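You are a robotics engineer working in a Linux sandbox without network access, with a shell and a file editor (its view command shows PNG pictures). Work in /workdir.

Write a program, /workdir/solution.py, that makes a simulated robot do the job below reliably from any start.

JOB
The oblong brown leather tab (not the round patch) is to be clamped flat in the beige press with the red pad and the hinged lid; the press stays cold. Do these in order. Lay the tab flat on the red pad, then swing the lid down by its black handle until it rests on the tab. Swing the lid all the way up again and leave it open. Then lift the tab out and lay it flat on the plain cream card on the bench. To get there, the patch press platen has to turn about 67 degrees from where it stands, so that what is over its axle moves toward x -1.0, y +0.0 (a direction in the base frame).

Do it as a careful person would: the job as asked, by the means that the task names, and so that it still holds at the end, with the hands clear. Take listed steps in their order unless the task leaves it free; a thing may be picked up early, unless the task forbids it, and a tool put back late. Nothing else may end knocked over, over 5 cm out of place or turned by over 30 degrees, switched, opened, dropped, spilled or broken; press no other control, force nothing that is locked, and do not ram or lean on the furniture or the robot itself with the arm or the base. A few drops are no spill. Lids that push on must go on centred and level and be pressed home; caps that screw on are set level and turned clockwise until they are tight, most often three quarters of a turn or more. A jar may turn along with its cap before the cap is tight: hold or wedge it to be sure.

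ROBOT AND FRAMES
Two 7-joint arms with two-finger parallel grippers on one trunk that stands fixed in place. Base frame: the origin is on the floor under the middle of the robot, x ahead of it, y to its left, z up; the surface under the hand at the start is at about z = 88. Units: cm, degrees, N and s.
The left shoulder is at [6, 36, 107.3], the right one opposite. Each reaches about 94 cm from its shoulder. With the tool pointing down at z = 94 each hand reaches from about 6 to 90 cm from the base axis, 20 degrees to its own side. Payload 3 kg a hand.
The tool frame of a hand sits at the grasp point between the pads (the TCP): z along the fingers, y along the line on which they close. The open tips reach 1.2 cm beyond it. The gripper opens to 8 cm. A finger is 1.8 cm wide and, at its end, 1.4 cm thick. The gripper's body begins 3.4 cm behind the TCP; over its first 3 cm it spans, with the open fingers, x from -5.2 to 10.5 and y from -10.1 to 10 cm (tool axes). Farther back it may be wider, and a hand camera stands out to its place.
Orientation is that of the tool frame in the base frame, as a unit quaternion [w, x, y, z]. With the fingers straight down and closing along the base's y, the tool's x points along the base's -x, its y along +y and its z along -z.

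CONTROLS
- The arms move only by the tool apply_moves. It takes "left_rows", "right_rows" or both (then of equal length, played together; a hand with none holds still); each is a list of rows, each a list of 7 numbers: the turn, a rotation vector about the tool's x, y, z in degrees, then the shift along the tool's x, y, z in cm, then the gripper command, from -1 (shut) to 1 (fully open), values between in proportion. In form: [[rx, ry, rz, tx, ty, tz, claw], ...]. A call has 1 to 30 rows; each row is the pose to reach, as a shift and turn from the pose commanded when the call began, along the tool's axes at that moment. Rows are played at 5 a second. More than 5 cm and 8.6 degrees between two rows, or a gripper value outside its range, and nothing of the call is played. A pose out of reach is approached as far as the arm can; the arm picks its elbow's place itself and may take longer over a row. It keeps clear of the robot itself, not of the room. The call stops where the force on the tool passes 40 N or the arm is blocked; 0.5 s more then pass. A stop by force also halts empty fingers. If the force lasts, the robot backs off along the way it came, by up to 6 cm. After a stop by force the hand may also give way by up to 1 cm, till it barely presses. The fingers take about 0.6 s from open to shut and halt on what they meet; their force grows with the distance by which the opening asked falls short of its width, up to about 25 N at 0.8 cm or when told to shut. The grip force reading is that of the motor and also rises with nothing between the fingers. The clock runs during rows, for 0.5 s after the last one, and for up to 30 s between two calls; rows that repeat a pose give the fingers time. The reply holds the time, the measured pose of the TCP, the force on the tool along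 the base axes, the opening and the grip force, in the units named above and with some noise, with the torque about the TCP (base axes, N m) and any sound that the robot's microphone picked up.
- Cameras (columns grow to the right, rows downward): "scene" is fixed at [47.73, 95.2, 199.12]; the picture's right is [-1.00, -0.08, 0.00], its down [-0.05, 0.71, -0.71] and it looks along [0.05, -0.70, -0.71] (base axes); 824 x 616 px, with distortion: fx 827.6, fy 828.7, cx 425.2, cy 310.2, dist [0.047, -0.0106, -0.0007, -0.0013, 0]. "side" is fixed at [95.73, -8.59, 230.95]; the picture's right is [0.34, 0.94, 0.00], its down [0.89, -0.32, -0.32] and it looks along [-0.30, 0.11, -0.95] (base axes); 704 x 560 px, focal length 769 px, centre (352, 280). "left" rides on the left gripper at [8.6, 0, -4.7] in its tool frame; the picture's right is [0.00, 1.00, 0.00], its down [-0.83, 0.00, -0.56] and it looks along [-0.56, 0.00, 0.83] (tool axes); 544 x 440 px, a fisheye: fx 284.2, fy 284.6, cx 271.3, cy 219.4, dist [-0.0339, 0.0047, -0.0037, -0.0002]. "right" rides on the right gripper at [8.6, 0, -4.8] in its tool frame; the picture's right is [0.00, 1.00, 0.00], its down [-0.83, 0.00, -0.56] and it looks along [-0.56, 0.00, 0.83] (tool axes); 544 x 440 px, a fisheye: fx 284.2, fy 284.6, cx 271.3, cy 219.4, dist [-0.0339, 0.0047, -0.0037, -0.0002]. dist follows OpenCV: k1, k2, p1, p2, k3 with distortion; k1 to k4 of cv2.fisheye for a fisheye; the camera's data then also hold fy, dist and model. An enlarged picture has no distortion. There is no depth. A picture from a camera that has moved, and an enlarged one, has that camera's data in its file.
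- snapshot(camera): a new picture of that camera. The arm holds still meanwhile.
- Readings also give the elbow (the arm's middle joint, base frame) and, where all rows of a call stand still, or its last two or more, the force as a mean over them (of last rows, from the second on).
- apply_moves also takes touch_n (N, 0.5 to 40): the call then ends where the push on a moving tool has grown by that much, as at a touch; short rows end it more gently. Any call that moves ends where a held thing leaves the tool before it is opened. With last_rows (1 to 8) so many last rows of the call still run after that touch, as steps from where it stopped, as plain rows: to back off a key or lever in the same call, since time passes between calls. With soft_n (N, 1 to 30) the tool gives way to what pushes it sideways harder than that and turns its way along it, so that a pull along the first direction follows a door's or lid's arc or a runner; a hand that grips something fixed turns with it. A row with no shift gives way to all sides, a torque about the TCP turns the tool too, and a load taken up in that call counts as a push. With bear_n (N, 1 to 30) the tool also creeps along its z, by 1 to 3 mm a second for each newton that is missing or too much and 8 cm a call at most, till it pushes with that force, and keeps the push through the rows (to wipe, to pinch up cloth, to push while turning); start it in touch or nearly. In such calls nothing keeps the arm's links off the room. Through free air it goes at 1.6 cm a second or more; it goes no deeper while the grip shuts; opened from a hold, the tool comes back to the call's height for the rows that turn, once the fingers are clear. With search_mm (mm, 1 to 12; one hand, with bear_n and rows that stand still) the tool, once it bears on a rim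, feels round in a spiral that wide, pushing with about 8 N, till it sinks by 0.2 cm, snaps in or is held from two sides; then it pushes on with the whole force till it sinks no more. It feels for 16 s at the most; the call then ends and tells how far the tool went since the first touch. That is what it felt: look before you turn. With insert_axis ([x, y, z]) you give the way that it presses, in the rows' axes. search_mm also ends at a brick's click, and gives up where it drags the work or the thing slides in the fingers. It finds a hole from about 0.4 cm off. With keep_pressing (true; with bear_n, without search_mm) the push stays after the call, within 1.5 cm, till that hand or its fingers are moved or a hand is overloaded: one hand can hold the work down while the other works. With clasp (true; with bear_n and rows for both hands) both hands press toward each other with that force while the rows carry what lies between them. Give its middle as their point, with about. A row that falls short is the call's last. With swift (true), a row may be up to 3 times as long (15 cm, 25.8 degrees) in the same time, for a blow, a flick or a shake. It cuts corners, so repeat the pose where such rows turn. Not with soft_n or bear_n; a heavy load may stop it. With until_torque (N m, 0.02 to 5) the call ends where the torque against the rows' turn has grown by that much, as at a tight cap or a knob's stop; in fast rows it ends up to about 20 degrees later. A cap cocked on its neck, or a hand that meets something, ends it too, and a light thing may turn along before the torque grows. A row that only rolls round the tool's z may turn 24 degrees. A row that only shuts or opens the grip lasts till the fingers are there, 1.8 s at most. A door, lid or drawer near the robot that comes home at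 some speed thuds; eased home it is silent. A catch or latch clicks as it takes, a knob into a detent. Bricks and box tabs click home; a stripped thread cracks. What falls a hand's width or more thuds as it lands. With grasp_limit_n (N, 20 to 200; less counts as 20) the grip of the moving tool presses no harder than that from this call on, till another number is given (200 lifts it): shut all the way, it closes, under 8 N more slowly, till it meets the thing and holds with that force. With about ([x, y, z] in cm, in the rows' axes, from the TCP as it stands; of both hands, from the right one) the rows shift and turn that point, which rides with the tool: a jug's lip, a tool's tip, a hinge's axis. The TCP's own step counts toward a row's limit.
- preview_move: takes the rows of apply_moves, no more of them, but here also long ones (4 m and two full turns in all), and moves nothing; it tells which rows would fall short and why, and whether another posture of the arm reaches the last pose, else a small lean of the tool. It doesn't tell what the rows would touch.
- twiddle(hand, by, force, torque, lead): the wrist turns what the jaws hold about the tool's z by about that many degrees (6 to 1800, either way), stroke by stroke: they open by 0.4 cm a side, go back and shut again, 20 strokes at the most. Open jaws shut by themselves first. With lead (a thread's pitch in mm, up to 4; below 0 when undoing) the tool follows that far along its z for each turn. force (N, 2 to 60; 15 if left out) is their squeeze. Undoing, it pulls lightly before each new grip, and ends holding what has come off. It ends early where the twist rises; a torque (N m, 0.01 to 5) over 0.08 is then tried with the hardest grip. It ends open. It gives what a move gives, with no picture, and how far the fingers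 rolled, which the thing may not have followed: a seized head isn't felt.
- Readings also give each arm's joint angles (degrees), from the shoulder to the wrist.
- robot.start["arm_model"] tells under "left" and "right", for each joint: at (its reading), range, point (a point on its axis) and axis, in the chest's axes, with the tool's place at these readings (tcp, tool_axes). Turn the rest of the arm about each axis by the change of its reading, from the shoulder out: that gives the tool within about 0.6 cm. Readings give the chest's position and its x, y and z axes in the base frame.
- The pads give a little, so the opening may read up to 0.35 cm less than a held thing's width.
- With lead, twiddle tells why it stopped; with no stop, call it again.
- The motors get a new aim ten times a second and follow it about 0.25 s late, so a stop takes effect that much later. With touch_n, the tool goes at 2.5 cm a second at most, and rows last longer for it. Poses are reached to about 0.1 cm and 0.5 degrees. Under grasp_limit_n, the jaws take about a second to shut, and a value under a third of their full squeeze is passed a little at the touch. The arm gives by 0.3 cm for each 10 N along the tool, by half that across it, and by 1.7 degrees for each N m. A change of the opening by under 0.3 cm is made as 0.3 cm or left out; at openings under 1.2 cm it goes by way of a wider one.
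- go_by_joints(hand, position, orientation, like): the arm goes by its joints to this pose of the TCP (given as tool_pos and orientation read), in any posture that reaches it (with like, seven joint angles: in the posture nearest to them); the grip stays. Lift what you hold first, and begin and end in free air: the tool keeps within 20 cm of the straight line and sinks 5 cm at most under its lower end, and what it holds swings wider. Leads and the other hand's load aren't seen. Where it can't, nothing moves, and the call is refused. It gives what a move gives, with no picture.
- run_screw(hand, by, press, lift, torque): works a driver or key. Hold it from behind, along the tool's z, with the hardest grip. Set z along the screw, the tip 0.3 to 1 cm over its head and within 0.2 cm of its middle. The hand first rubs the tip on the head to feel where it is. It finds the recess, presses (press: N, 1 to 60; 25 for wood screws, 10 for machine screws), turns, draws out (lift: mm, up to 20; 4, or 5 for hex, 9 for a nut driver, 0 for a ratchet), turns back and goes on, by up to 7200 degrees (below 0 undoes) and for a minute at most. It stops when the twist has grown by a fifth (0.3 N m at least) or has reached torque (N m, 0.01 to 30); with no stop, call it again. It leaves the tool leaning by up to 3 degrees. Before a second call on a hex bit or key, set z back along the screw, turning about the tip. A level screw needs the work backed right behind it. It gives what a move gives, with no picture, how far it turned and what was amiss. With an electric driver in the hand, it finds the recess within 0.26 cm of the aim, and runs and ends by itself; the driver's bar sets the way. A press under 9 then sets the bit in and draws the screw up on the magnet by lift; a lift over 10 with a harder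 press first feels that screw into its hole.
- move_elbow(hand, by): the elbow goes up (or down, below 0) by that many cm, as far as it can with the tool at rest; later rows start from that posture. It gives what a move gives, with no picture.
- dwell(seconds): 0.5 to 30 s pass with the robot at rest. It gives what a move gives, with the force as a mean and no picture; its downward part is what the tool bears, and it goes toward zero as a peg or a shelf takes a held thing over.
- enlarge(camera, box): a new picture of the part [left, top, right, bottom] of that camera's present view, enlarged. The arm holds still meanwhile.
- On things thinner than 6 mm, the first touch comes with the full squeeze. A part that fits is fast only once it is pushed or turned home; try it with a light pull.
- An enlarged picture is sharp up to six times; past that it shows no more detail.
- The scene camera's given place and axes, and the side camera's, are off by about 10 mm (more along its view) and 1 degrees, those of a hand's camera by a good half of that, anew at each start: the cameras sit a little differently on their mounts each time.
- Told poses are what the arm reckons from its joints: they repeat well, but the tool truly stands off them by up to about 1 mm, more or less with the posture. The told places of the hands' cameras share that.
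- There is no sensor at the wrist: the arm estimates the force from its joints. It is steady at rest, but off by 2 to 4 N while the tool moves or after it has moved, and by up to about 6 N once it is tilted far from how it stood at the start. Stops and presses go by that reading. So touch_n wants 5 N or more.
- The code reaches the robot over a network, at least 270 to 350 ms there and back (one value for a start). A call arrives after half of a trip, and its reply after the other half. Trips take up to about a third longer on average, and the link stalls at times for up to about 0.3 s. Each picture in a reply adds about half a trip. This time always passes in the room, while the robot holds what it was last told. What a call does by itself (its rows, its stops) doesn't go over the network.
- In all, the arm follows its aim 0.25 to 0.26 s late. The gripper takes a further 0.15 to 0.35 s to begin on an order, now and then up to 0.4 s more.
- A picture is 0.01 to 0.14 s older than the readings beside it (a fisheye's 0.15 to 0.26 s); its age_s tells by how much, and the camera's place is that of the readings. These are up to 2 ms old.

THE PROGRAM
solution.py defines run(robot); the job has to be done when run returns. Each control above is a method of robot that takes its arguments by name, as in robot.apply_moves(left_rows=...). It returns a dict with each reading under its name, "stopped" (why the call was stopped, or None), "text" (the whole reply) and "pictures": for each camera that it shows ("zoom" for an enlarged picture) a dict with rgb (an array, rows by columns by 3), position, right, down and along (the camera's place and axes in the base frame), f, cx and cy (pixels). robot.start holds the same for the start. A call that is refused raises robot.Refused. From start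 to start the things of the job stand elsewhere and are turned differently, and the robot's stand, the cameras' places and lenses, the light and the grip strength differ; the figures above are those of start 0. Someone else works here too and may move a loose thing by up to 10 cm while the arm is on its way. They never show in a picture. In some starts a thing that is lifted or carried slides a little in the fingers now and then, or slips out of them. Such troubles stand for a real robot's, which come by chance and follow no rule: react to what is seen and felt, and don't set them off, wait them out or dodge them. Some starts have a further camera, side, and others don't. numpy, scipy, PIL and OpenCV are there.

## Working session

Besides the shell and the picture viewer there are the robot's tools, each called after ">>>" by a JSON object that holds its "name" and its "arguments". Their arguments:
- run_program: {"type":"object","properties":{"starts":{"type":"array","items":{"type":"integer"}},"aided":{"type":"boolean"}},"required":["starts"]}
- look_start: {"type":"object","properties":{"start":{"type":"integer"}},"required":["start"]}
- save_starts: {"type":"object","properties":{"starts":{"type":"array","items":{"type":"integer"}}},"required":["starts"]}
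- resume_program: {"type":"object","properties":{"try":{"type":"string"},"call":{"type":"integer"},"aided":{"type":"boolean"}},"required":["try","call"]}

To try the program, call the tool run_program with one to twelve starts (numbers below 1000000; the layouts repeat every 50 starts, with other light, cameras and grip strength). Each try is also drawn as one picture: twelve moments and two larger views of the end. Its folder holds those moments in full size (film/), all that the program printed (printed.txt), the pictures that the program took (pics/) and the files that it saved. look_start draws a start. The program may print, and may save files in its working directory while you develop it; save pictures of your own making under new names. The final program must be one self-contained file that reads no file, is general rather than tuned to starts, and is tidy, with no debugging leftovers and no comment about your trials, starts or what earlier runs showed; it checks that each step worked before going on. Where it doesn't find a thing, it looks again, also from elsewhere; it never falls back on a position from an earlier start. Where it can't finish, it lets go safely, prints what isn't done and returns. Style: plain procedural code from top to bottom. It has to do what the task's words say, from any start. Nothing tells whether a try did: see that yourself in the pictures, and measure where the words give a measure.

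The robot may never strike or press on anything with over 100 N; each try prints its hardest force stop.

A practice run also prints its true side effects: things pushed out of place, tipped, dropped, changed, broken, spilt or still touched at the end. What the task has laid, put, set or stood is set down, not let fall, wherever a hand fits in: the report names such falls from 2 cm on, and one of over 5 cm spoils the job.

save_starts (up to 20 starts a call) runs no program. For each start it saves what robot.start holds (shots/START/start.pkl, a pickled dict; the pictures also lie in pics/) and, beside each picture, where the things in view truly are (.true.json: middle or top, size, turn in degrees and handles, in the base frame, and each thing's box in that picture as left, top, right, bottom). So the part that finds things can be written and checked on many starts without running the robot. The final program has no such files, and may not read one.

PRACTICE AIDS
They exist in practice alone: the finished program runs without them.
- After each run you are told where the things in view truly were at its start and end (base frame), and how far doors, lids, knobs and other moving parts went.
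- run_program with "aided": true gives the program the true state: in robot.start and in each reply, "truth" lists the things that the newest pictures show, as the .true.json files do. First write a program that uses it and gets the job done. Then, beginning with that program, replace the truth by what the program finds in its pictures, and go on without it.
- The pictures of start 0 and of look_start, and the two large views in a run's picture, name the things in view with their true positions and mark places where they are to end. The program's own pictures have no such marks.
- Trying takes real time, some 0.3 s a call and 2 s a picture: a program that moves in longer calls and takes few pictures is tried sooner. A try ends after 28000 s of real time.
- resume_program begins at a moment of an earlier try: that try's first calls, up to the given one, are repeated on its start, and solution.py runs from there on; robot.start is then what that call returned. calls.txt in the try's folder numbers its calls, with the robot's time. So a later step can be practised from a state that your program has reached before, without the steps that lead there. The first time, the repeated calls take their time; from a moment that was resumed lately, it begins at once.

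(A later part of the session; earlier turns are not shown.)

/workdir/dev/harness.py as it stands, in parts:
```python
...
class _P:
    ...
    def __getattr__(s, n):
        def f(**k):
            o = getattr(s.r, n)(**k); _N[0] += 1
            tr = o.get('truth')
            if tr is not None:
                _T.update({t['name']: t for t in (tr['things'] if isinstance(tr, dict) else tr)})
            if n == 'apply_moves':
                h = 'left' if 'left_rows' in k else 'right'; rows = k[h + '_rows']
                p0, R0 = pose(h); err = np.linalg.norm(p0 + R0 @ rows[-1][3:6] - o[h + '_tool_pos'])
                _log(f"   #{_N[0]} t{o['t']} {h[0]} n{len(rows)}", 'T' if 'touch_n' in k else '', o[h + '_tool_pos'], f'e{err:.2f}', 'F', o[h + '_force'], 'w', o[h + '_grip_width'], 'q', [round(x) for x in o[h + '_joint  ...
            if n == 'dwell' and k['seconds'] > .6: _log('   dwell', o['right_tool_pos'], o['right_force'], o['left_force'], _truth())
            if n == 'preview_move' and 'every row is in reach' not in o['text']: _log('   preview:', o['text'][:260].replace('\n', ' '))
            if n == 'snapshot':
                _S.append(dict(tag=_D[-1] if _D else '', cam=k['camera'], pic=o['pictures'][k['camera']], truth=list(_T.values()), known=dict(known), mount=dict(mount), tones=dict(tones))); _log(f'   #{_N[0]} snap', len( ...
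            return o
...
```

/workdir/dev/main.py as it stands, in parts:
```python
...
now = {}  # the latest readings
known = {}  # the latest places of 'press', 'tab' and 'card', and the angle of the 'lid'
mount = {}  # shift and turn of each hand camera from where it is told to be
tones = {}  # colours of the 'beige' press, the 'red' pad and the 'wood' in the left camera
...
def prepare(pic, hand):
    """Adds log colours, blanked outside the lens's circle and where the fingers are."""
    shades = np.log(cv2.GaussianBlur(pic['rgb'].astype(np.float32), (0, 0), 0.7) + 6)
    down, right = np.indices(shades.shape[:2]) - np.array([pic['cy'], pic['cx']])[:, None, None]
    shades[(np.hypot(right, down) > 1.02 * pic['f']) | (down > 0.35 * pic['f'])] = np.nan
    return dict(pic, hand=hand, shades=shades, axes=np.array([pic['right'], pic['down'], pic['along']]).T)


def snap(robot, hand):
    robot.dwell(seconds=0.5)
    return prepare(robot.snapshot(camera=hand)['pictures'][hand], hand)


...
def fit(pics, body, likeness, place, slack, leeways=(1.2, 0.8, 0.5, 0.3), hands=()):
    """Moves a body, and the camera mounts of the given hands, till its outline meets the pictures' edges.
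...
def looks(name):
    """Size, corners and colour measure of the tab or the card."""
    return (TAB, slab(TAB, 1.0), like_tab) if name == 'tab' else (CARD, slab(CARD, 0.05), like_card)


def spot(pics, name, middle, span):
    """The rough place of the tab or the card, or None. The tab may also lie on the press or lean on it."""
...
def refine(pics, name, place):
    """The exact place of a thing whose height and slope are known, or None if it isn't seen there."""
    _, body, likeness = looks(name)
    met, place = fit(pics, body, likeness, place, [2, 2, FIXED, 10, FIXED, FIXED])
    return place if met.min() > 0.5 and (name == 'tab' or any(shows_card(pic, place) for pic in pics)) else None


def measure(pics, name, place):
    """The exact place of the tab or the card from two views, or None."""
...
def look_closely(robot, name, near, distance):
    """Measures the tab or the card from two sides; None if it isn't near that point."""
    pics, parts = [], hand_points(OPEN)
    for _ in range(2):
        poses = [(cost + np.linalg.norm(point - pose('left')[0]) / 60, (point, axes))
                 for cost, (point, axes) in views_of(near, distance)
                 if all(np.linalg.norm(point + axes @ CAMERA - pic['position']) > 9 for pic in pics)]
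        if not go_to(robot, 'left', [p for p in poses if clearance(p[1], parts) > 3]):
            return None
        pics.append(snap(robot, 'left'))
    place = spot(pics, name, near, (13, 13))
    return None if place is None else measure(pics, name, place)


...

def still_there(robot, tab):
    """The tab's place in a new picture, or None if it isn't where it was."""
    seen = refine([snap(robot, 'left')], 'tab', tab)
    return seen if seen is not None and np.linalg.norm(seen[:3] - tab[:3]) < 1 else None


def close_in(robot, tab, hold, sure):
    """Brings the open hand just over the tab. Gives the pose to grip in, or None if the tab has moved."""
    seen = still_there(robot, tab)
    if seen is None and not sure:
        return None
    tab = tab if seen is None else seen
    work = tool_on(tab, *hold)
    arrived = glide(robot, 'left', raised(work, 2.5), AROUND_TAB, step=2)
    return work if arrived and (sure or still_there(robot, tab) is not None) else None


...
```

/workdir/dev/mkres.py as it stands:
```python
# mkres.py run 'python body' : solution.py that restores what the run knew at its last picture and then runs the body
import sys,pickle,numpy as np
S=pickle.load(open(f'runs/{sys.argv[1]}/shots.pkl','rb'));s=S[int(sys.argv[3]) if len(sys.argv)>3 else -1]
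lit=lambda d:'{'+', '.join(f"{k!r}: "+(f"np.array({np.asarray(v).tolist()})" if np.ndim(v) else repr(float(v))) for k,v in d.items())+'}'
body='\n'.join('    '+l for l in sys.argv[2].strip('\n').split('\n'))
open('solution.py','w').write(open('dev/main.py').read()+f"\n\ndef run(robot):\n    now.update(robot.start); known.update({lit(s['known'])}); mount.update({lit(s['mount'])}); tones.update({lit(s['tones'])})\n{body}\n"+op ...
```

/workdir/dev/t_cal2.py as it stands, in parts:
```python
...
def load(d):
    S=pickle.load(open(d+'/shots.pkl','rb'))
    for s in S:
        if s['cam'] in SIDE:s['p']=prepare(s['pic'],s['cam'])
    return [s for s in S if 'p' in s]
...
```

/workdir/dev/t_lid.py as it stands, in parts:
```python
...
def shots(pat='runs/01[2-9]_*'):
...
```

```bash
cd /workdir && cat > dev/t_ledge.py <<'E'
import sys;sys.path.insert(0,'dev')
import pickle,numpy as np, main as M
from main import *
np.set_printoptions(precision=2,suppress=True,linewidth=200)
S=pickle.load(open('runs/035_start6515/shots.pkl','rb'))
s=S[0];known.update(s['known']);mount.update(s['mount']);tones.update(s['tones'])
print(known['press'],mount['left'])
def tr(s):
    t=[t for t in s['truth'] if 'tab' in t['name']][0];return t['centre'],t['yaw'],t['tilt']
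for i,s in enumerate(S):print(i,s['tag'],s['pic']['position'],tr(s))
P=[prepare(s['pic'],'left') for s in S]
for idx in ([0,1],[1,2],[0,1,2],[0,1,2,3],[4,5],[4,5,6],[4,5,6,7],[8,9],[8,9,10],[8,9,10,11],[8,9,12,13]):
    pics=[P[i] for i in idx];c,yaw,_=tr(S[idx[-1]])
    for start in (0.5,-0.5):
        met,pl=fit(pics,*looks('tab')[1:],np.r_[np.array(c)+[0,0,start],yaw,0,0],[2,2,2,10,25,10],(1.5,1.2,.8,.5,.3))
        print(idx,met,pl,'truth',tr(S[idx[-1]]))
E
python3 dev/t_ledge.py
```

```text
[77.05 -7.85 93.19 -0.01  0.   -0.  ] [-0.22  0.1   0.47 -0.72  0.31 -0.48]
0 look_closely [ 59.96  -3.7  114.36] ([64.3, -8.0, 93.0], 175.0, 7)
1 look_closely [ 63.85   4.78 119.61] ([64.3, -8.3, 93.0], 176.0, 7)
2 close_in [ 45.98  -6.78 104.87] ([64.3, -8.3, 93.0], 176.0, 7)
3 close_in [51.04 -7.4  97.21] ([64.3, -8.3, 93.0], 176.0, 7)
4 look_closely [ 64.9   -1.08 114.3 ] ([64.3, -7.8, 92.9], 168.0, 7)
5 look_closely [ 57.46  -7.07 114.24] ([64.3, -7.8, 92.9], 168.0, 7)
6 close_in [ 46.09  -5.39 102.49] ([64.3, -7.8, 92.9], 168.0, 7)
7 close_in [52.55 -5.3  94.87] ([64.3, -7.8, 92.9], 168.0, 7)
8 look_closely [ 65.09  -0.83 113.39] ([63.9, -7.0, 92.7], 171.0, 0)
9 look_closely [ 57.41  -6.93 113.33] ([63.9, -7.0, 92.7], 171.0, 0)
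10 close_in [ 46.88  -5.44 103.47] ([63.9, -7.0, 92.7], 171.0, 0)
11 close_in [53.34 -5.39 95.83] ([63.9, -7.0, 92.7], 171.0, 0)
12 look_closely [ 64.56  -0.36 113.2 ] ([63.9, -7.0, 92.7], 171.0, 0)
13 look_closely [ 57.14  -6.12 113.24] ([63.9, -7.0, 92.7], 171.0, 0)
14 close_in [ 46.83  -5.45 103.48] ([63.9, -7.0, 92.7], 171.0, 0)
15 look_closely [ 64.7   -0.28 113.26] ([63.9, -7.0, 92.7], 171.0, 0)
16 look_closely [ 57.05  -6.18 113.3 ] ([63.9, -7.0, 92.7], 171.0, 0)
17 close_in [ 45.61  -5.14 103.36] ([63.9, -7.0, 92.7], 171.0, 0)
18 look_closely [ 61.74   0.85 108.1 ] ([75.1, -7.7, 93.4], 160.0, 0)
19 look_closely [ 65.94  10.71 112.09] ([75.1, -7.7, 93.4], 160.0, 0)
[0, 1] [0.98 0.97] [ 64.18  -7.91  93.41 173.61   0.44  -9.67] truth ([64.3, -8.3, 93.0], 176.0, 7)
[0, 1] [0.98 0.97] [ 64.17  -7.91  93.4  173.7    0.69  -9.6 ] truth ([64.3, -8.3, 93.0], 176.0, 7)
[1, 2] [0.98 0.99] [ 64.22  -8.29  92.79 176.26   6.81  -2.34] truth ([64.3, -8.3, 93.0], 176.0, 7)
[1, 2] [0.98 0.99] [ 64.22  -8.29  92.79 176.27   6.82  -2.34] truth ([64.3, -8.3, 93.0], 176.0, 7)
[0, 1, 2] [0.48 0.97 0.99] [ 64.19  -8.23  92.81 176.86   6.75  -3.59] truth ([64.3, -8.3, 93.0], 176.0, 7)
[0, 1, 2] [0.48 0.97 0.99] [ 64.19  -8.23  92.8  176.85   6.75  -3.56] truth ([64.3, -8.3, 93.0], 176.0, 7)
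[0, 1, 2, 3] [0.3  0.98 1.   0.95] [ 64.17  -8.29  92.85 176.63   6.89  -1.  ] truth ([64.3, -8.3, 93.0], 176.0, 7)
[0, 1, 2, 3] [0.3  0.98 0.99 0.95] [ 64.18  -8.29  92.85 176.66   6.92  -1.13] truth ([64.3, -8.3, 93.0], 176.0, 7)
[4, 5] [0.97 0.97] [ 64.18  -7.71  92.53 168.45   7.92  -3.86] truth ([64.3, -7.8, 92.9], 168.0, 7)
[4, 5] [0.97 0.97] [ 64.19  -7.72  92.53 168.44   7.86  -3.84] truth ([64.3, -7.8, 92.9], 168.0, 7)
[4, 5, 6] [0.96 0.97 0.98] [ 64.18  -7.75  92.75 168.21   7.45  -2.  ] truth ([64.3, -7.8, 92.9], 168.0, 7)
[4, 5, 6] [0.96 0.97 0.98] [ 64.18  -7.75  92.75 168.22   7.44  -1.97] truth ([64.3, -7.8, 92.9], 168.0, 7)
[4, 5, 6, 7] [0.86 0.97 0.96 1.  ] [ 64.15  -7.76  92.79 168.29   6.98  -1.34] truth ([64.3, -7.8, 92.9], 168.0, 7)
[4, 5, 6, 7] [0.86 0.97 0.96 1.  ] [ 64.15  -7.76  92.79 168.29   6.98  -1.34] truth ([64.3, -7.8, 92.9], 168.0, 7)
[8, 9] [0.95 1.  ] [ 63.79  -6.96  92.31 171.86   2.34  -3.03] truth ([63.9, -7.0, 92.7], 171.0, 0)
[8, 9] [0.95 0.99] [ 63.79  -6.96  92.31 171.85   2.41  -3.02] truth ([63.9, -7.0, 92.7], 171.0, 0)
[8, 9, 10] [0.81 0.99 1.  ] [ 63.81  -7.02  92.6  171.78   0.06  -1.13] truth ([63.9, -7.0, 92.7], 171.0, 0)
[8, 9, 10] [0.82 0.99 1.  ] [ 63.81  -7.02  92.6  171.78   0.05  -1.16] truth ([63.9, -7.0, 92.7], 171.0, 0)
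[8, 9, 10, 11] [0.5  0.99 1.   1.  ] [ 63.77  -7.04  92.66 171.73   0.41  -0.16] truth ([63.9, -7.0, 92.7], 171.0, 0)
[8, 9, 10, 11] [0.5  0.99 1.   1.  ] [ 63.77  -7.04  92.66 171.74   0.41  -0.17] truth ([63.9, -7.0, 92.7], 171.0, 0)
[8, 9, 12, 13] [0.94 0.99 0.96 0.98] [ 63.79  -6.98  92.36 171.8    2.36  -2.93] truth ([63.9, -7.0, 92.7], 171.0, 0)
[8, 9, 12, 13] [0.94 0.99 0.96 0.98] [ 63.79  -6.98  92.36 171.79   2.38  -2.93] truth ([63.9, -7.0, 92.7], 171.0, 0)
```

```bash
cd /workdir && cp dev/main.py dev/main_v5.py && python3 - <<'E'
s=open('dev/main.py').read()
old=s[s.index("def still_there(robot, tab):"):s.index("def close_in(")]
new='''def still_there(robot, tab):
    """The tab's place in a new picture, or None if it isn't where it was.

    Where it lies askew, its height and slope are measured anew, together with the view it was found in.
    """
    pic, askew = snap(robot, 'left'), np.abs(tab[4:]).max() > 0.1
    seen = measure([known['view'], pic], 'tab', tab) if askew else refine([pic], 'tab', tab)
    return seen if seen is not None and np.linalg.norm(seen[:2] - tab[:2]) < 1 else None


'''
s=s.replace(old,new)
s=s.replace("""        pics.append(snap(robot, 'left'))
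    place = spot(pics, name, near, (13, 13))
""","""        pics.append(snap(robot, 'left'))
    known['view'] = pics[-1]
    place = spot(pics, name, near, (13, 13))
""")
s=s.replace("known = {}  # the latest places of 'press', 'tab' and 'card', and the angle of the 'lid'","known = {}  # the latest places of 'press', 'tab' and 'card', angle of the 'lid' and close 'view'")
open('dev/main.py','w').write(s)
h=open('dev/harness.py').read().replace("known=dict(known)","known={a: b for a, b in known.items() if a != 'view'}")
open('dev/harness.py','w').write(h)
E
diff dev/main_v5.py dev/main.py
python3 dev/mkres.py 034_start6515 "known['tab'] = np.r_[pose('left')[0] - 4.2 * UP, 0, 0, 0]
lay_tab(robot, 'pad')" 13
```

```text
45c45
< known = {}  # the latest places of 'press', 'tab' and 'card', and the angle of the 'lid'
---
> known = {}  # the latest places of 'press', 'tab' and 'card', angle of the 'lid' and close 'view'
527a528
>     known['view'] = pics[-1]
635,637c636,642
<     """The tab's place in a new picture, or None if it isn't where it was."""
<     seen = refine([snap(robot, 'left')], 'tab', tab)
<     return seen if seen is not None and np.linalg.norm(seen[:3] - tab[:3]) < 1 else None
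---
>     """The tab's place in a new picture, or None if it isn't where it was.
> 
>     Where it lies askew, its height and slope are measured anew, together with the view it was found in.
>     """
>     pic, askew = snap(robot, 'left'), np.abs(tab[4:]).max() > 0.1
>     seen = measure([known['view'], pic], 'tab', tab) if askew else refine([pic], 'tab', tab)
>     return seen if seen is not None and np.linalg.norm(seen[:2] - tab[:2]) < 1 else None
```

>>> {"name": "resume_program", "arguments": {"try": "033_start6515", "call": 71, "aided": true}}

```text
start 6515: the program ran to its end; ended at 149 s after 36 calls; force stops 0; side effects: none; picture: runs/036_start6515/film.png
truly, at the start (base frame, cm): leather tab middle [52.8, 12.7, 88.2], turned -178.0 degrees; patch press pad top [77.0, -7.9, 93.2], turned -90.0 degrees; patch press platen middle [81.9, -7.9, 107.8], turned to 69.6 degrees (shut 0.0, open 70.0); laundry card middle [52.2, 20.0, 88.0], turned -157.0 degrees
truly, at the end (base frame, cm): leather tab middle [75.7, -8.0, 93.4], turned 160.0 degrees; patch press pad top [77.0, -7.9, 93.2], turned -90.0 degrees; patch press platen middle [81.9, -7.9, 107.8], turned to 69.4 degrees (shut 0.0, open 70.0); laundry card middle [52.2, 20.0, 88.0], turned -157.0 degrees; patch press middle [77.0, -7.9, 92.5], turned -90.0 degrees; patch press heat dial middle [65.5, -13.9, 93.6], turned to 0.0 degrees (shut 0.0, open 180.0); eyelet press lever middle [90.5, 17.0, 100.5], turned to -0.0 degrees (shut 0.0, open 28.0); eyelet press middle [92.2, 17.0, 93.5], turned -90.0 degrees; kitchen scale middle [71.7, -32.0, 88.9], turned -90.0 degrees; iron-on patch middle [50.0, -25.0, 88.1], turned 90.0 degrees; patch press cord middle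 [106.1, -9.3, 94.1]; label printer print button middle [97.5, 33.2, 96.8], slid to -0.0 (shut 0.0, open 0.3)
truly, parts that move: patch press platen turns from 0 (shut) to 70 (open) degrees: 69.6 at the start, 69.4 to 69.6 on the way, 69.4 at the end; patch press heat dial turns from 0 (shut) to 180 (open) degrees: 0 at the start, 0 to 0 on the way, 0 at the end; eyelet press lever turns from 0 (shut) to 28 (open) degrees: -0 at the start, -0 to -0 on the way, -0 at the end; kitchen scale tare button slides from 0 (shut) to 2 (open) mm: -0 at the start, -0 to -0 on the way, -0 at the end; yarn winder turning plate turns from 0 (shut) to 360 (open) degrees: -0 at the start, -0 to -0 on the way, -0 at the end; label printer print button slides from 0 (shut) to 3 (open) mm: -0 at the start, -0 to -0 on the way, -0 at the end
t 147.4 picks 1 pulls 0 slides 0 lost 0 unseen 0
```

>>> {"name": "resume_program", "arguments": {"try": "033_start6515", "call": 118, "aided": true}}

```text
start 6515: the program ran to its end; ended at 223 s after 37 calls; force stops 0; side effects: none; picture: runs/037_start6515/film.png
truly, at the start (base frame, cm): leather tab middle [52.8, 12.7, 88.2], turned -178.0 degrees; patch press pad top [77.0, -7.9, 93.2], turned -90.0 degrees; patch press platen middle [81.9, -7.9, 107.8], turned to 69.6 degrees (shut 0.0, open 70.0); laundry card middle [52.2, 20.0, 88.0], turned -157.0 degrees
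truly, at the end (base frame, cm): leather tab middle [75.5, -7.9, 93.4], turned 160.0 degrees; patch press pad top [77.0, -7.9, 93.2], turned -90.0 degrees; patch press platen middle [81.8, -7.9, 107.7], turned to 69.2 degrees (shut 0.0, open 70.0); laundry card middle [52.2, 20.0, 88.0], turned -157.0 degrees; patch press middle [77.0, -7.9, 92.5], turned -90.0 degrees; patch press heat dial middle [65.5, -13.9, 93.6], turned to 0.0 degrees (shut 0.0, open 180.0); eyelet press lever middle [90.5, 17.0, 100.5], turned to -0.0 degrees (shut 0.0, open 28.0); eyelet press middle [92.2, 17.0, 93.5], turned -90.0 degrees; kitchen scale middle [71.7, -32.0, 88.9], turned -90.0 degrees; iron-on patch middle [50.0, -25.0, 88.1], turned 90.0 degrees; patch press cord middle [106.1, -9.3, 94.1]; label printer print button middle [97.5, 33.2, 96.8], slid to -0.0 (shut 0.0, open 0.3)
truly, parts that move: patch press platen turns from 0 (shut) to 70 (open) degrees: 69.6 at the start, 69.2 to 69.6 on the way, 69.2 at the end; patch press heat dial turns from 0 (shut) to 180 (open) degrees: 0 at the start, 0 to 0 on the way, 0 at the end; eyelet press lever turns from 0 (shut) to 28 (open) degrees: -0 at the start, -0 to -0 on the way, -0 at the end; kitchen scale tare button slides from 0 (shut) to 2 (open) mm: -0 at the start, -0 to -0 on the way, -0 at the end; yarn winder turning plate turns from 0 (shut) to 360 (open) degrees: -0 at the start, -0 to -0 on the way, -0 at the end; label printer print button slides from 0 (shut) to 3 (open) mm: -0 at the start, -0 to -0 on the way, -0 at the end
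t 220.8 picks 1 pulls 0 slides 0 lost 0 unseen 0
```

```bash
cd /workdir && cat > dev/t_askew.py <<'E'
import sys;sys.path.insert(0,'dev')
import glob,pickle,numpy as np, main as M
from main import *
np.set_printoptions(precision=2,suppress=True,linewidth=200)
def tr(s):
    t=[t for t in s['truth'] if 'tab' in t['name']]
    return (t[0]['centre'],t[0]['yaw'],t[0]['tilt']) if t else None
for f in sorted(glob.glob('runs/*/shots.pkl')):
    try:S=pickle.load(open(f,'rb'))
    except Exception:continue
    view=None
    for i,s in enumerate(S):
        if not isinstance(s,dict) or 'tag' not in s:break
        if s['tag']=='look_closely':view=s;tab=None
        if s['tag']=='close_in' and view and np.abs(s['known']['tab'][4:]).max()>.1:
            known.update(s['known']);mount.update(s['mount']);tones.update(s['tones'])
            tab=s['known']['tab'] if tab is None else tab
            known['view']=prepare(view['pic'],'left');M.snap=lambda r,h:prepare(s['pic'],'left')
            old=refine([prepare(s['pic'],'left')],'tab',s['known']['tab'])
            new=still_there(None,tab)
            print(f[5:-10],i,'old',None if old is None else old[[0,1,2,4,5]],'new',None if new is None else new[[0,1,2,4,5]],'truth',tr(s))
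            if new is not None:tab=new
E
timeout 560 python3 dev/t_askew.py | cut -c1-170 | grep -v 035_
```

```text
018_start14 2 old [63.47 -0.04 90.21 29.15  2.11] new [63.67 -0.05 90.63 30.13  1.08] truth ([63.5, -0.1, 90.5], 0.0, 30)
018_start14 3 old [63.39 -0.1  90.21 29.15  2.11] new [63.69 -0.03 90.6  30.29  0.5 ] truth ([63.5, -0.1, 90.5], 0.0, 30)
018_start14 12 old [68.71  0.02 92.52  1.66 -2.84] new [68.44  0.04 92.68  0.25  0.15] truth ([68.5, 0.1, 92.7], 172.0, 0)
018_start14 13 old [68.8   0.01 92.52  1.66 -2.84] new [68.41  0.03 92.72  0.43 -0.09] truth ([68.5, 0.1, 92.7], 172.0, 0)
018_start14 16 old [68.44  0.07 92.63 -1.18 -2.66] new [68.55  0.12 92.62  0.34 -1.15] truth ([68.5, 0.1, 92.7], 172.0, 0)
018_start14 17 old [68.37  0.03 92.63 -1.18 -2.66] new [68.54  0.12 92.67  0.71  0.05] truth ([68.5, 0.1, 92.7], 172.0, 0)
018_start14 20 old [68.71  0.04 92.52  1.87 -1.74] new [68.42  0.05 92.68  0.27 -0.22] truth ([68.5, 0.1, 92.7], 172.0, 0)
018_start14 21 old [68.93  0.03 92.52  1.87 -1.74] new [68.4   0.03 92.74  0.37  0.27] truth ([68.5, 0.1, 92.7], 172.0, 0)
018_start14 24 old [68.37  0.06 92.68 -1.29 -3.38] new [68.58  0.14 92.59  0.41 -1.29] truth ([68.5, 0.1, 92.7], 172.0, 0)
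018_start14 25 old [68.29 -0.02 92.68 -1.29 -3.38] new [68.57  0.13 92.67  0.83 -0.35] truth ([68.5, 0.1, 92.7], 172.0, 0)
018_start14 41 old [69.43 -5.75 92.76  7.66 -2.74] new [69.22 -5.74 92.89  6.69 -0.05] truth ([69.3, -5.6, 93.0], 176.0, 7)
018_start14 42 old [70.15 -5.64 92.76  7.66 -2.74] new [69.2  -5.75 92.92  6.2  -0.64] truth ([69.3, -5.6, 93.0], 176.0, 7)
018_start14 45 old [69.09 -5.75 92.88  7.38 -1.93] new [69.14 -5.73 92.84  6.96 -0.53] truth ([69.2, -5.6, 92.9], 178.0, 7)
018_start14 46 old [69.48 -5.77 92.88  7.38 -1.93] new [69.13 -5.73 92.94  6.68 -0.31] truth ([69.2, -5.6, 92.9], 178.0, 7)
018_start14 55 old [63.48 -5.43 90.23 27.78 -6.18] new [63.58 -5.52 90.16 25.13 -6.38] truth ([63.5, -5.5, 90.5], 167.0, 29)
018_start14 56 old [63.4  -5.39 90.23 27.78 -6.18] new [63.47 -5.5  90.39 28.2  -5.91] truth ([63.5, -5.5, 90.5], 167.0, 29)
019_start14 2 old None new None truth ([69.4, -5.5, 93.0], -9.0, 7)
019_start14 5 old [69.26 -5.67 92.85  7.09 -3.04] new [69.15 -5.66 92.9   6.43 -1.93] truth ([69.2, -5.6, 92.9], -6.0, 7)
019_start14 6 old [69.39 -5.75 92.85  7.09 -3.04] new [69.14 -5.69 92.92  6.53 -0.79] truth ([69.2, -5.6, 92.9], -6.0, 7)
019_start14 15 old [69.08  0.04 92.48  2.27 -2.82] new [68.63  0.06 92.71  0.13 -0.45] truth ([68.7, 0.2, 92.7], -8.0, 0)
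019_start14 16 old [69.44  0.05 92.48  2.27 -2.82] new [68.62  0.05 92.74  0.29 -0.07] truth ([68.7, 0.2, 92.7], -8.0, 0)
019_start14 19 old [68.87  0.05 92.53  1.67 -2.4 ] new [68.6   0.07 92.7   0.33 -0.35] truth ([68.7, 0.2, 92.7], -8.0, 0)
019_start14 20 old [69.03  0.03 92.53  1.67 -2.4 ] new [68.6   0.05 92.72  0.35  0.07] truth ([68.7, 0.2, 92.7], -8.0, 0)
019_start14 23 old [69.    0.04 92.53  1.89 -1.84] new [68.58  0.07 92.73  0.09  0.27] truth ([68.7, 0.2, 92.7], -8.0, 0)
019_start14 24 old [69.47  0.04 92.53  1.89 -1.84] new [68.58  0.06 92.75  0.05  0.01] truth ([68.7, 0.2, 92.7], -8.0, 0)
019_start14 40 old [69.53 -5.64 92.78 -7.23  1.89] new [69.35 -5.63 92.88 -6.7  -0.35] truth ([69.4, -5.5, 93.0], 0.0, 7)
019_start14 41 old [70.   -5.54 92.78 -7.23  1.89] new [69.32 -5.65 92.94 -6.44  0.01] truth ([69.4, -5.5, 93.0], 0.0, 7)
019_start14 44 old [69.26 -5.66 92.91 -7.51  2.31] new [69.33 -5.63 92.84 -6.85  0.21] truth ([69.3, -5.5, 93.0], 0.0, 7)
019_start14 45 old [69.54 -5.71 92.91 -7.51  2.31] new [69.32 -5.64 92.93 -6.59 -0.08] truth ([69.3, -5.5, 93.0], 0.0, 7)
019_start14 48 old [69.14 -5.64 92.87 -7.69  1.67] new [69.15 -5.61 92.84 -6.84 -0.07] truth ([69.2, -5.5, 92.9], 0.0, 7)
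019_start14 49 old [69.57 -5.64 92.87 -7.69  1.67] new [69.13 -5.61 92.92 -6.58  0.08] truth ([69.2, -5.5, 92.9], 0.0, 7)
036_start6515 2 old [63.29 -8.22 93.41  0.83 -9.57] new [64.21 -8.29 92.79  6.58 -2.26] truth ([64.3, -8.3, 93.0], 176.0, 7)
036_start6515 3 old [62.14 -7.93 93.41  0.83 -9.57] new [64.17 -8.3  92.87  6.88 -0.61] truth ([64.3, -8.3, 93.0], 176.0, 7)
037_start6515 2 old [64.03 -7.4  92.46 -0.25  1.32] new [64.01 -7.28 92.55  0.77 -0.08] truth ([63.9, -7.4, 92.7], 172.0, 0)
037_start6515 3 old [64.05 -7.54 92.46 -0.25  1.32] new [64.03 -7.28 92.59  0.93 -0.42] truth ([63.9, -7.4, 92.7], 172.0, 0)
```

```bash
cd /workdir && cp dev/main.py solution.py && awk 'length>120' solution.py | wc -l && python3 -c "import solution" && grep -n -E "open\(|pickle|truth|print\(" solution.py
```

```text
0
753:        print('The tab slipped out of the fingers and is taken up again.')
925:        print('The tab was clamped and lies on the card; the press is open.')
927:        print(f'Stopped because {trouble}. Not done: {", ".join(steps[done:])}.')
```

>>> {"name": "run_program", "arguments": {"starts": [7021,7072,7123,7174,7225,7276,7327,7379,7430,7481,7533,7561]}}

```text
start 7021: the program ran to its end; ended at 250 s after 155 calls; force stops 0; side effects: none; picture: runs/038_start7021/film.png
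truly, at the start (base frame, cm): leather tab middle [54.4, 9.3, 88.2], turned -169.0 degrees; patch press pad top [77.0, -7.9, 93.2], turned -90.0 degrees; patch press platen middle [81.9, -7.9, 107.8], turned to 69.6 degrees (shut 0.0, open 70.0); laundry card middle [42.3, -0.8, 88.0], turned -73.0 degrees
truly, at the end (base frame, cm): leather tab middle [42.1, -0.7, 88.3], turned 107.0 degrees; patch press pad top [77.0, -7.9, 93.2], turned -90.0 degrees; patch press platen middle [82.0, -7.9, 107.8], turned to 69.9 degrees (shut 0.0, open 70.0); laundry card middle [42.3, -0.8, 88.0], turned -73.0 degrees
truly, parts that move: patch press platen turns from 0 (shut) to 70 (open) degrees: 69.6 at the start, 2.5 to 70 on the way, 69.9 at the end; patch press heat dial turns from 0 (shut) to 180 (open) degrees: 0 at the start, 0 to 0 on the way, 0 at the end; kitchen scale tare button slides from 0 (shut) to 2 (open) mm: -0 at the start, -0 to -0 on the way, -0 at the end; eyelet press lever turns from 0 (shut) to 28 (open) degrees: -0 at the start, -0 to -0 on the way, -0 at the end; yarn winder turning plate turns from 0 (shut) to 360 (open) degrees: -0 at the start, -0 to -0 on the way, -0 at the end; label printer print button slides from 0 (shut) to 3 (open) mm: -0 at the start, -0 to -0 on the way, -0 at the end; yarn winder crank turns from 0 (shut) to 360 (open) degrees: -0 at the start, -0 to -0 on the way, -0 at the end
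The tab was clamped and lies on the card; the press is open.

start 7072: the program ran to its end; ended at 282 s after 179 calls; force stops 0; side effects: none; picture: runs/038_start7072/film.png
truly, at the start (base frame, cm): leather tab middle [54.3, 19.8, 88.2], turned -135.0 degrees; patch press pad top [77.0, -7.9, 93.2], turned -90.0 degrees; patch press platen middle [81.9, -7.9, 107.8], turned to 69.6 degrees (shut 0.0, open 70.0); laundry card middle [38.5, 11.1, 88.0], turned 31.0 degrees
truly, at the end (base frame, cm): leather tab middle [38.6, 11.1, 88.3], turned -149.0 degrees; patch press pad top [77.0, -7.9, 93.2], turned -90.0 degrees; patch press platen middle [82.0, -7.9, 107.8], turned to 69.9 degrees (shut 0.0, open 70.0); laundry card middle [38.5, 11.1, 88.0], turned 31.0 degrees
truly, parts that move: patch press platen turns from 0 (shut) to 70 (open) degrees: 69.6 at the start, 2.5 to 70 on the way, 69.9 at the end; patch press heat dial turns from 0 (shut) to 180 (open) degrees: 0 at the start, 0 to 0 on the way, 0 at the end; kitchen scale tare button slides from 0 (shut) to 2 (open) mm: -0 at the start, -0 to -0 on the way, -0 at the end; eyelet press lever turns from 0 (shut) to 28 (open) degrees: -0 at the start, -0 to -0 on the way, -0 at the end; battery tester test button slides from 0 (shut) to 3 (open) mm: -0 at the start, -0 to -0 on the way, -0 at the end; yarn winder turning plate turns from 0 (shut) to 360 (open) degrees: -0 at the start, -0 to -0 on the way, -0 at the end; label printer print button slides from 0 (shut) to 3 (open) mm: -0 at the start, -0 to -0 on the way, -0 at the end; yarn winder crank turns from 0 (shut) to 360 (open) degrees: -0 at the start, -0 to -0 on the way, -0 at the end
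The tab slipped out of the fingers and is taken up again.
The tab was clamped and lies on the card; the press is open.

start 7123: the program ran to its end; ended at 249 s after 154 calls; force stops 0; side effects: none; picture: runs/038_start7123/film.png
truly, at the start (base frame, cm): leather tab middle [45.4, -0.1, 88.2], turned -142.0 degrees; patch press pad top [77.0, -2.9, 93.2], turned -90.0 degrees; patch press platen middle [81.9, -2.9, 107.8], turned to 69.6 degrees (shut 0.0, open 70.0); laundry card middle [51.6, 37.8, 88.0], turned -86.0 degrees
truly, at the end (base frame, cm): leather tab middle [51.5, 37.9, 88.3], turned -86.0 degrees; patch press pad top [77.0, -2.9, 93.2], turned -90.0 degrees; patch press platen middle [82.0, -2.9, 107.8], turned to 69.9 degrees (shut 0.0, open 70.0); laundry card middle [51.6, 37.8, 88.0], turned -86.0 degrees
truly, parts that move: patch press platen turns from 0 (shut) to 70 (open) degrees: 69.6 at the start, 2.5 to 70 on the way, 69.9 at the end; patch press heat dial turns from 0 (shut) to 180 (open) degrees: 0 at the start, 0 to 0 on the way, 0 at the end; kitchen scale tare button slides from 0 (shut) to 2 (open) mm: -0 at the start, -0 to -0 on the way, -0 at the end; eyelet press lever turns from 0 (shut) to 28 (open) degrees: -0 at the start, -0 to -0 on the way, -0 at the end; battery tester test button slides from 0 (shut) to 3 (open) mm: -0 at the start, -0 to -0 on the way, -0 at the end; yarn winder turning plate turns from 0 (shut) to 360 (open) degrees: -0 at the start, -0 to -0 on the way, -0 at the end; yarn winder crank turns from 0 (shut) to 360 (open) degrees: -0 at the start, -0 to -0 on the way, -0 at the end
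The tab was clamped and lies on the card; the press is open.

start 7174: the program ran to its end; ended at 243 s after 154 calls; force stops 0; side effects: none; picture: runs/038_start7174/film.png
truly, at the start (base frame, cm): leather tab middle [44.6, 8.6, 88.2], turned -18.0 degrees; patch press pad top [77.0, -7.9, 93.2], turned -90.0 degrees; patch press platen middle [81.9, -7.9, 107.8], turned to 69.6 degrees (shut 0.0, open 70.0); laundry card middle [44.7, 24.3, 88.0], turned 145.0 degrees
truly, at the end (base frame, cm): leather tab middle [44.5, 24.4, 88.3], turned -35.0 degrees; patch press pad top [77.1, -8.0, 93.2], turned -90.0 degrees; patch press platen middle [82.0, -7.9, 107.8], turned to 69.9 degrees (shut 0.0, open 70.0); laundry card middle [44.7, 24.3, 88.0], turned 145.0 degrees
truly, parts that move: patch press platen turns from 0 (shut) to 70 (open) degrees: 69.6 at the start, 2.5 to 70 on the way, 69.9 at the end; patch press heat dial turns from 0 (shut) to 180 (open) degrees: 0 at the start, 0 to 0 on the way, 0 at the end; kitchen scale tare button slides from 0 (shut) to 2 (open) mm: -0 at the start, -0 to -0 on the way, -0 at the end; eyelet press lever turns from 0 (shut) to 28 (open) degrees: -0 at the start, -0 to -0 on the way, -0 at the end; battery tester test button slides from 0 (shut) to 3 (open) mm: -0 at the start, -0 to -0 on the way, -0 at the end; yarn winder turning plate turns from 0 (shut) to 360 (open) degrees: -0 at the start, -0 to -0 on the way, -0 at the end; label printer print button slides from 0 (shut) to 3 (open) mm: -0 at the start, -0 to -0 on the way, -0 at the end; yarn winder crank turns from 0 (shut) to 360 (open) degrees: -0 at the start, -0 to -0 on the way, -0 at the end
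The tab was clamped and lies on the card; the press is open.

start 7225: the program ran to its end; ended at 248 s after 155 calls; force stops 0; side effects: none; picture: runs/038_start7225/film.png
truly, at the start (base frame, cm): leather tab middle [36.3, 16.3, 88.2], turned 82.0 degrees; patch press pad top [77.0, -7.8, 93.2], turned -90.0 degrees; patch press platen middle [81.9, -7.8, 107.8], turned to 69.6 degrees (shut 0.0, open 70.0); laundry card middle [41.6, 4.2, 88.0], turned 42.0 degrees
truly, at the end (base frame, cm): leather tab middle [41.7, 4.4, 88.3], turned 42.0 degrees; patch press pad top [77.0, -7.8, 93.2], turned -90.0 degrees; patch press platen middle [82.0, -7.8, 107.8], turned to 69.9 degrees (shut 0.0, open 70.0); laundry card middle [41.6, 4.2, 88.0], turned 42.0 degrees
truly, parts that move: patch press platen turns from 0 (shut) to 70 (open) degrees: 69.6 at the start, 2.5 to 70 on the way, 69.9 at the end; patch press heat dial turns from 0 (shut) to 180 (open) degrees: 0 at the start, 0 to 0 on the way, 0 at the end; kitchen scale tare button slides from 0 (shut) to 2 (open) mm: -0 at the start, -0 to -0 on the way, -0 at the end; eyelet press lever turns from 0 (shut) to 28 (open) degrees: -0 at the start, -0 to -0 on the way, -0 at the end; yarn winder turning plate turns from 0 (shut) to 360 (open) degrees: -0 at the start, -0 to -0 on the way, -0 at the end; label printer print button slides from 0 (shut) to 3 (open) mm: -0 at the start, -0 to -0 on the way, -0 at the end; yarn winder crank turns from 0 (shut) to 360 (open) degrees: -0 at the start, -0 to -0 on the way, -0 at the end
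The tab was clamped and lies on the card; the press is open.

start 7276: the program ran to its end; ended at 256 s after 154 calls; force stops 0; side effects: none; picture: runs/038_start7276/film.png
truly, at the start (base frame, cm): leather tab middle [45.1, 22.3, 88.2], turned 128.0 degrees; patch press pad top [77.0, -2.9, 93.2], turned -90.0 degrees; patch press platen middle [81.9, -2.9, 107.8], turned to 69.6 degrees (shut 0.0, open 70.0); laundry card middle [44.4, 37.8, 88.0], turned 6.0 degrees
truly, at the end (base frame, cm): leather tab middle [44.6, 37.9, 88.3], turned 7.0 degrees; patch press pad top [77.0, -2.9, 93.2], turned -90.0 degrees; patch press platen middle [82.0, -2.9, 107.8], turned to 69.9 degrees (shut 0.0, open 70.0); laundry card middle [44.4, 37.8, 88.0], turned 6.0 degrees
truly, parts that move: patch press platen turns from 0 (shut) to 70 (open) degrees: 69.6 at the start, 2.5 to 70 on the way, 69.9 at the end; patch press heat dial turns from 0 (shut) to 180 (open) degrees: 0 at the start, 0 to 0 on the way, 0 at the end; kitchen scale tare button slides from 0 (shut) to 2 (open) mm: -0 at the start, -0 to -0 on the way, -0 at the end; eyelet press lever turns from 0 (shut) to 28 (open) degrees: -0 at the start, -0 to -0 on the way, -0 at the end; battery tester test button slides from 0 (shut) to 3 (open) mm: -0 at the start, -0 to -0 on the way, -0 at the end; yarn winder turning plate turns from 0 (shut) to 360 (open) degrees: -0 at the start, -0 to -0 on the way, -0 at the end; yarn winder crank turns from 0 (shut) to 360 (open) degrees: -0 at the start, -0 to -0 on the way, -0 at the end
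The tab was clamped and lies on the card; the press is open.

start 7327: the program ran to its end; ended at 273 s after 169 calls; force stops 0; side effects: none; picture: runs/038_start7327/film.png
truly, at the start (base frame, cm): leather tab middle [42.5, 11.4, 88.2], turned -168.0 degrees; patch press pad top [82.0, -7.9, 93.2], turned -90.0 degrees; patch press platen middle [86.9, -7.9, 107.8], turned to 69.6 degrees (shut 0.0, open 70.0); laundry card middle [48.8, 25.6, 88.0], turned -48.0 degrees
truly, at the end (base frame, cm): leather tab middle [48.7, 25.7, 88.3], turned -49.0 degrees; patch press pad top [82.0, -7.9, 93.2], turned -90.0 degrees; patch press platen middle [87.0, -7.9, 107.8], turned to 69.9 degrees (shut 0.0, open 70.0); laundry card middle [48.8, 25.6, 88.0], turned -48.0 degrees
truly, parts that move: patch press platen turns from 0 (shut) to 70 (open) degrees: 69.6 at the start, 2.4 to 70 on the way, 69.9 at the end; patch press heat dial turns from 0 (shut) to 180 (open) degrees: 0 at the start, 0 to 0 on the way, 0 at the end; kitchen scale tare button slides from 0 (shut) to 2 (open) mm: -0 at the start, -0 to -0 on the way, -0 at the end; eyelet press lever turns from 0 (shut) to 28 (open) degrees: -0 at the start, -0 to -0 on the way, -0 at the end; battery tester test button slides from 0 (shut) to 3 (open) mm: -0 at the start, -0 to -0 on the way, -0 at the end; yarn winder turning plate turns from 0 (shut) to 360 (open) degrees: -0 at the start, -0 to -0 on the way, -0 at the end; label printer print button slides from 0 (shut) to 3 (open) mm: -0 at the start, -0 to -0 on the way, -0 at the end
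The tab was clamped and lies on the card; the press is open.

start 7379: the program ran to its end; ended at 243 s after 154 calls; force stops 0; side effects: none; picture: runs/038_start7379/film.png
truly, at the start (base frame, cm): leather tab middle [44.5, -0.4, 88.2], turned -160.0 degrees; patch press pad top [82.0, -12.8, 93.2], turned -90.0 degrees; patch press platen middle [86.9, -12.8, 107.8], turned to 69.6 degrees (shut 0.0, open 70.0); laundry card middle [58.7, 18.7, 88.0], turned 178.0 degrees
truly, at the end (base frame, cm): leather tab middle [58.6, 18.6, 88.3], turned -2.0 degrees; patch press pad top [82.1, -12.9, 93.2], turned -90.0 degrees; patch press platen middle [87.0, -12.9, 107.8], turned to 69.9 degrees (shut 0.0, open 70.0); laundry card middle [58.7, 18.7, 88.0], turned 178.0 degrees
truly, parts that move: patch press platen turns from 0 (shut) to 70 (open) degrees: 69.6 at the start, 2.2 to 70 on the way, 69.9 at the end; patch press heat dial turns from 0 (shut) to 180 (open) degrees: 0 at the start, 0 to 0 on the way, 0 at the end; kitchen scale tare button slides from 0 (shut) to 2 (open) mm: -0 at the start, -0 to -0 on the way, -0 at the end; eyelet press lever turns from 0 (shut) to 28 (open) degrees: -0 at the start, -0 to -0 on the way, -0 at the end; battery tester test button slides from 0 (shut) to 3 (open) mm: -0 at the start, -0 to -0 on the way, -0 at the end; label printer print button slides from 0 (shut) to 3 (open) mm: -0 at the start, -0 to -0 on the way, -0 at the end; yarn winder turning plate turns from 0 (shut) to 360 (open) degrees: -0 at the start, -0 to -0 on the way, -0 at the end; yarn winder crank turns from 0 (shut) to 360 (open) degrees: -0 at the start, -0 to -0 on the way, -0 at the end
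The tab was clamped and lies on the card; the press is open.

start 7430: the program ran to its end; ended at 268 s after 168 calls; force stops 0; side effects: none; picture: runs/038_start7430/film.png
truly, at the start (base frame, cm): leather tab middle [42.3, 18.0, 88.2], turned -90.0 degrees; patch press pad top [82.0, -2.9, 93.2], turned -90.0 degrees; patch press platen middle [86.9, -2.9, 107.8], turned to 69.6 degrees (shut 0.0, open 70.0); laundry card middle [56.2, 27.8, 88.0], turned -19.0 degrees
truly, at the end (base frame, cm): leather tab middle [56.0, 27.7, 88.3], turned -19.0 degrees; patch press pad top [82.0, -2.9, 93.2], turned -90.0 degrees; patch press platen middle [87.0, -2.9, 107.8], turned to 69.9 degrees (shut 0.0, open 70.0); laundry card middle [56.2, 27.8, 88.0], turned -19.0 degrees
truly, parts that move: patch press platen turns from 0 (shut) to 70 (open) degrees: 69.6 at the start, 2.4 to 70 on the way, 69.9 at the end; patch press heat dial turns from 0 (shut) to 180 (open) degrees: 0 at the start, 0 to 0 on the way, 0 at the end; kitchen scale tare button slides from 0 (shut) to 2 (open) mm: -0 at the start, -0 to -0 on the way, -0 at the end; eyelet press lever turns from 0 (shut) to 28 (open) degrees: -0 at the start, -0 to -0 on the way, -0 at the end; battery tester test button slides from 0 (shut) to 3 (open) mm: -0 at the start, -0 to -0 on the way, -0 at the end; yarn winder turning plate turns from 0 (shut) to 360 (open) degrees: -0 at the start, -0 to -0 on the way, -0 at the end; label printer print button slides from 0 (shut) to 3 (open) mm: -0 at the start, -0 to -0 on the way, -0 at the end; yarn winder crank turns from 0 (shut) to 360 (open) degrees: -0 at the start, -0 to -0 on the way, -0 at the end
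The tab was clamped and lies on the card; the press is open.

start 7481: the program ran to its end; ended at 344 s after 219 calls; force stops 0; side effects: none; picture: runs/038_start7481/film.png
truly, at the start (base frame, cm): leather tab middle [51.1, 3.1, 88.2], turned 177.0 degrees; patch press pad top [77.0, -7.9, 93.2], turned -90.0 degrees; patch press platen middle [81.9, -7.9, 107.8], turned to 69.6 degrees (shut 0.0, open 70.0); laundry card middle [49.8, 15.5, 88.0], turned 62.0 degrees
truly, at the end (base frame, cm): leather tab middle [49.8, 15.7, 88.3], turned -118.0 degrees; patch press pad top [77.0, -7.9, 93.2], turned -90.0 degrees; patch press platen middle [82.0, -7.9, 107.8], turned to 69.9 degrees (shut 0.0, open 70.0); laundry card middle [49.8, 15.5, 88.0], turned 62.0 degrees
truly, parts that move: patch press platen turns from 0 (shut) to 70 (open) degrees: 69.6 at the start, 2.5 to 70 on the way, 69.9 at the end; patch press heat dial turns from 0 (shut) to 180 (open) degrees: 0 at the start, 0 to 0 on the way, 0 at the end; kitchen scale tare button slides from 0 (shut) to 2 (open) mm: -0 at the start, -0 to -0 on the way, -0 at the end; eyelet press lever turns from 0 (shut) to 28 (open) degrees: -0 at the start, -0 to -0 on the way, -0 at the end; yarn winder turning plate turns from 0 (shut) to 360 (open) degrees: -0 at the start, -0 to -0 on the way, -0 at the end; label printer print button slides from 0 (shut) to 3 (open) mm: -0 at the start, -0 to -0 on the way, -0 at the end; battery tester test button slides from 0 (shut) to 3 (open) mm: -0 at the start, -0 to -0 on the way, -0 at the end
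The tab slipped out of the fingers and is taken up again.
The tab slipped out of the fingers and is taken up again.
The tab was clamped and lies on the card; the press is open.

start 7533: the program ran to its end; ended at 245 s after 155 calls; force stops 0; side effects: none; picture: runs/038_start7533/film.png
truly, at the start (base frame, cm): leather tab middle [58.4, 19.9, 88.2], turned 43.0 degrees; patch press pad top [77.0, -7.9, 93.2], turned -90.0 degrees; patch press platen middle [81.9, -7.9, 107.8], turned to 69.6 degrees (shut 0.0, open 70.0); laundry card middle [44.7, 8.1, 88.0], turned 103.0 degrees
truly, at the end (base frame, cm): leather tab middle [44.5, 8.0, 88.3], turned 103.0 degrees; patch press pad top [77.0, -7.9, 93.2], turned -90.0 degrees; patch press platen middle [82.0, -7.9, 107.8], turned to 69.9 degrees (shut 0.0, open 70.0); laundry card middle [44.7, 8.1, 88.0], turned 103.0 degrees
truly, parts that move: patch press platen turns from 0 (shut) to 70 (open) degrees: 69.6 at the start, 2.4 to 70 on the way, 69.9 at the end; patch press heat dial turns from 0 (shut) to 180 (open) degrees: 0 at the start, 0 to 0 on the way, 0 at the end; kitchen scale tare button slides from 0 (shut) to 2 (open) mm: -0 at the start, -0 to -0 on the way, -0 at the end; eyelet press lever turns from 0 (shut) to 28 (open) degrees: -0 at the start, -0 to -0 on the way, -0 at the end; battery tester test button slides from 0 (shut) to 3 (open) mm: -0 at the start, -0 to -0 on the way, -0 at the end; label printer print button slides from 0 (shut) to 3 (open) mm: -0 at the start, -0 to -0 on the way, -0 at the end; yarn winder turning plate turns from 0 (shut) to 360 (open) degrees: -0 at the start, -0 to -0 on the way, -0 at the end; yarn winder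 crank turns from 0 (shut) to 360 (open) degrees: -0 at the start, -0 to -0 on the way, -0 at the end
The tab was clamped and lies on the card; the press is open.

start 7561: the program ran to its end; ended at 243 s after 154 calls; force stops 0; side effects: none; picture: runs/038_start7561/film.png
truly, at the start (base frame, cm): leather tab middle [45.5, -7.0, 88.2], turned 131.0 degrees; patch press pad top [77.0, -12.9, 93.2], turned -90.0 degrees; patch press platen middle [81.9, -12.9, 107.8], turned to 69.6 degrees (shut 0.0, open 70.0); laundry card middle [50.5, 10.3, 88.0], turned -164.0 degrees
truly, at the end (base frame, cm): leather tab middle [50.7, 10.4, 88.3], turned 16.0 degrees; patch press pad top [77.0, -12.9, 93.2], turned -90.0 degrees; patch press platen middle [82.0, -12.9, 107.8], turned to 69.9 degrees (shut 0.0, open 70.0); laundry card middle [50.5, 10.3, 88.0], turned -164.0 degrees
truly, parts that move: patch press platen turns from 0 (shut) to 70 (open) degrees: 69.6 at the start, 2.5 to 70 on the way, 69.9 at the end; patch press heat dial turns from 0 (shut) to 180 (open) degrees: 0 at the start, 0 to 0 on the way, 0 at the end; kitchen scale tare button slides from 0 (shut) to 2 (open) mm: -0 at the start, -0 to -0 on the way, -0 at the end; eyelet press lever turns from 0 (shut) to 28 (open) degrees: -0 at the start, -0 to -0 on the way, -0 at the end; yarn winder turning plate turns from 0 (shut) to 360 (open) degrees: -0 at the start, -0 to -0 on the way, -0 at the end; label printer print button slides from 0 (shut) to 3 (open) mm: -0 at the start, -0 to -0 on the way, -0 at the end; yarn winder crank turns from 0 (shut) to 360 (open) degrees: -0 at the start, -0 to -0 on the way, -0 at the end; battery tester test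 button slides from 0 (shut) to 3 (open) mm: -0 at the start, -0 to -0 on the way, -0 at the end
The tab was clamped and lies on the card; the press is open.
```

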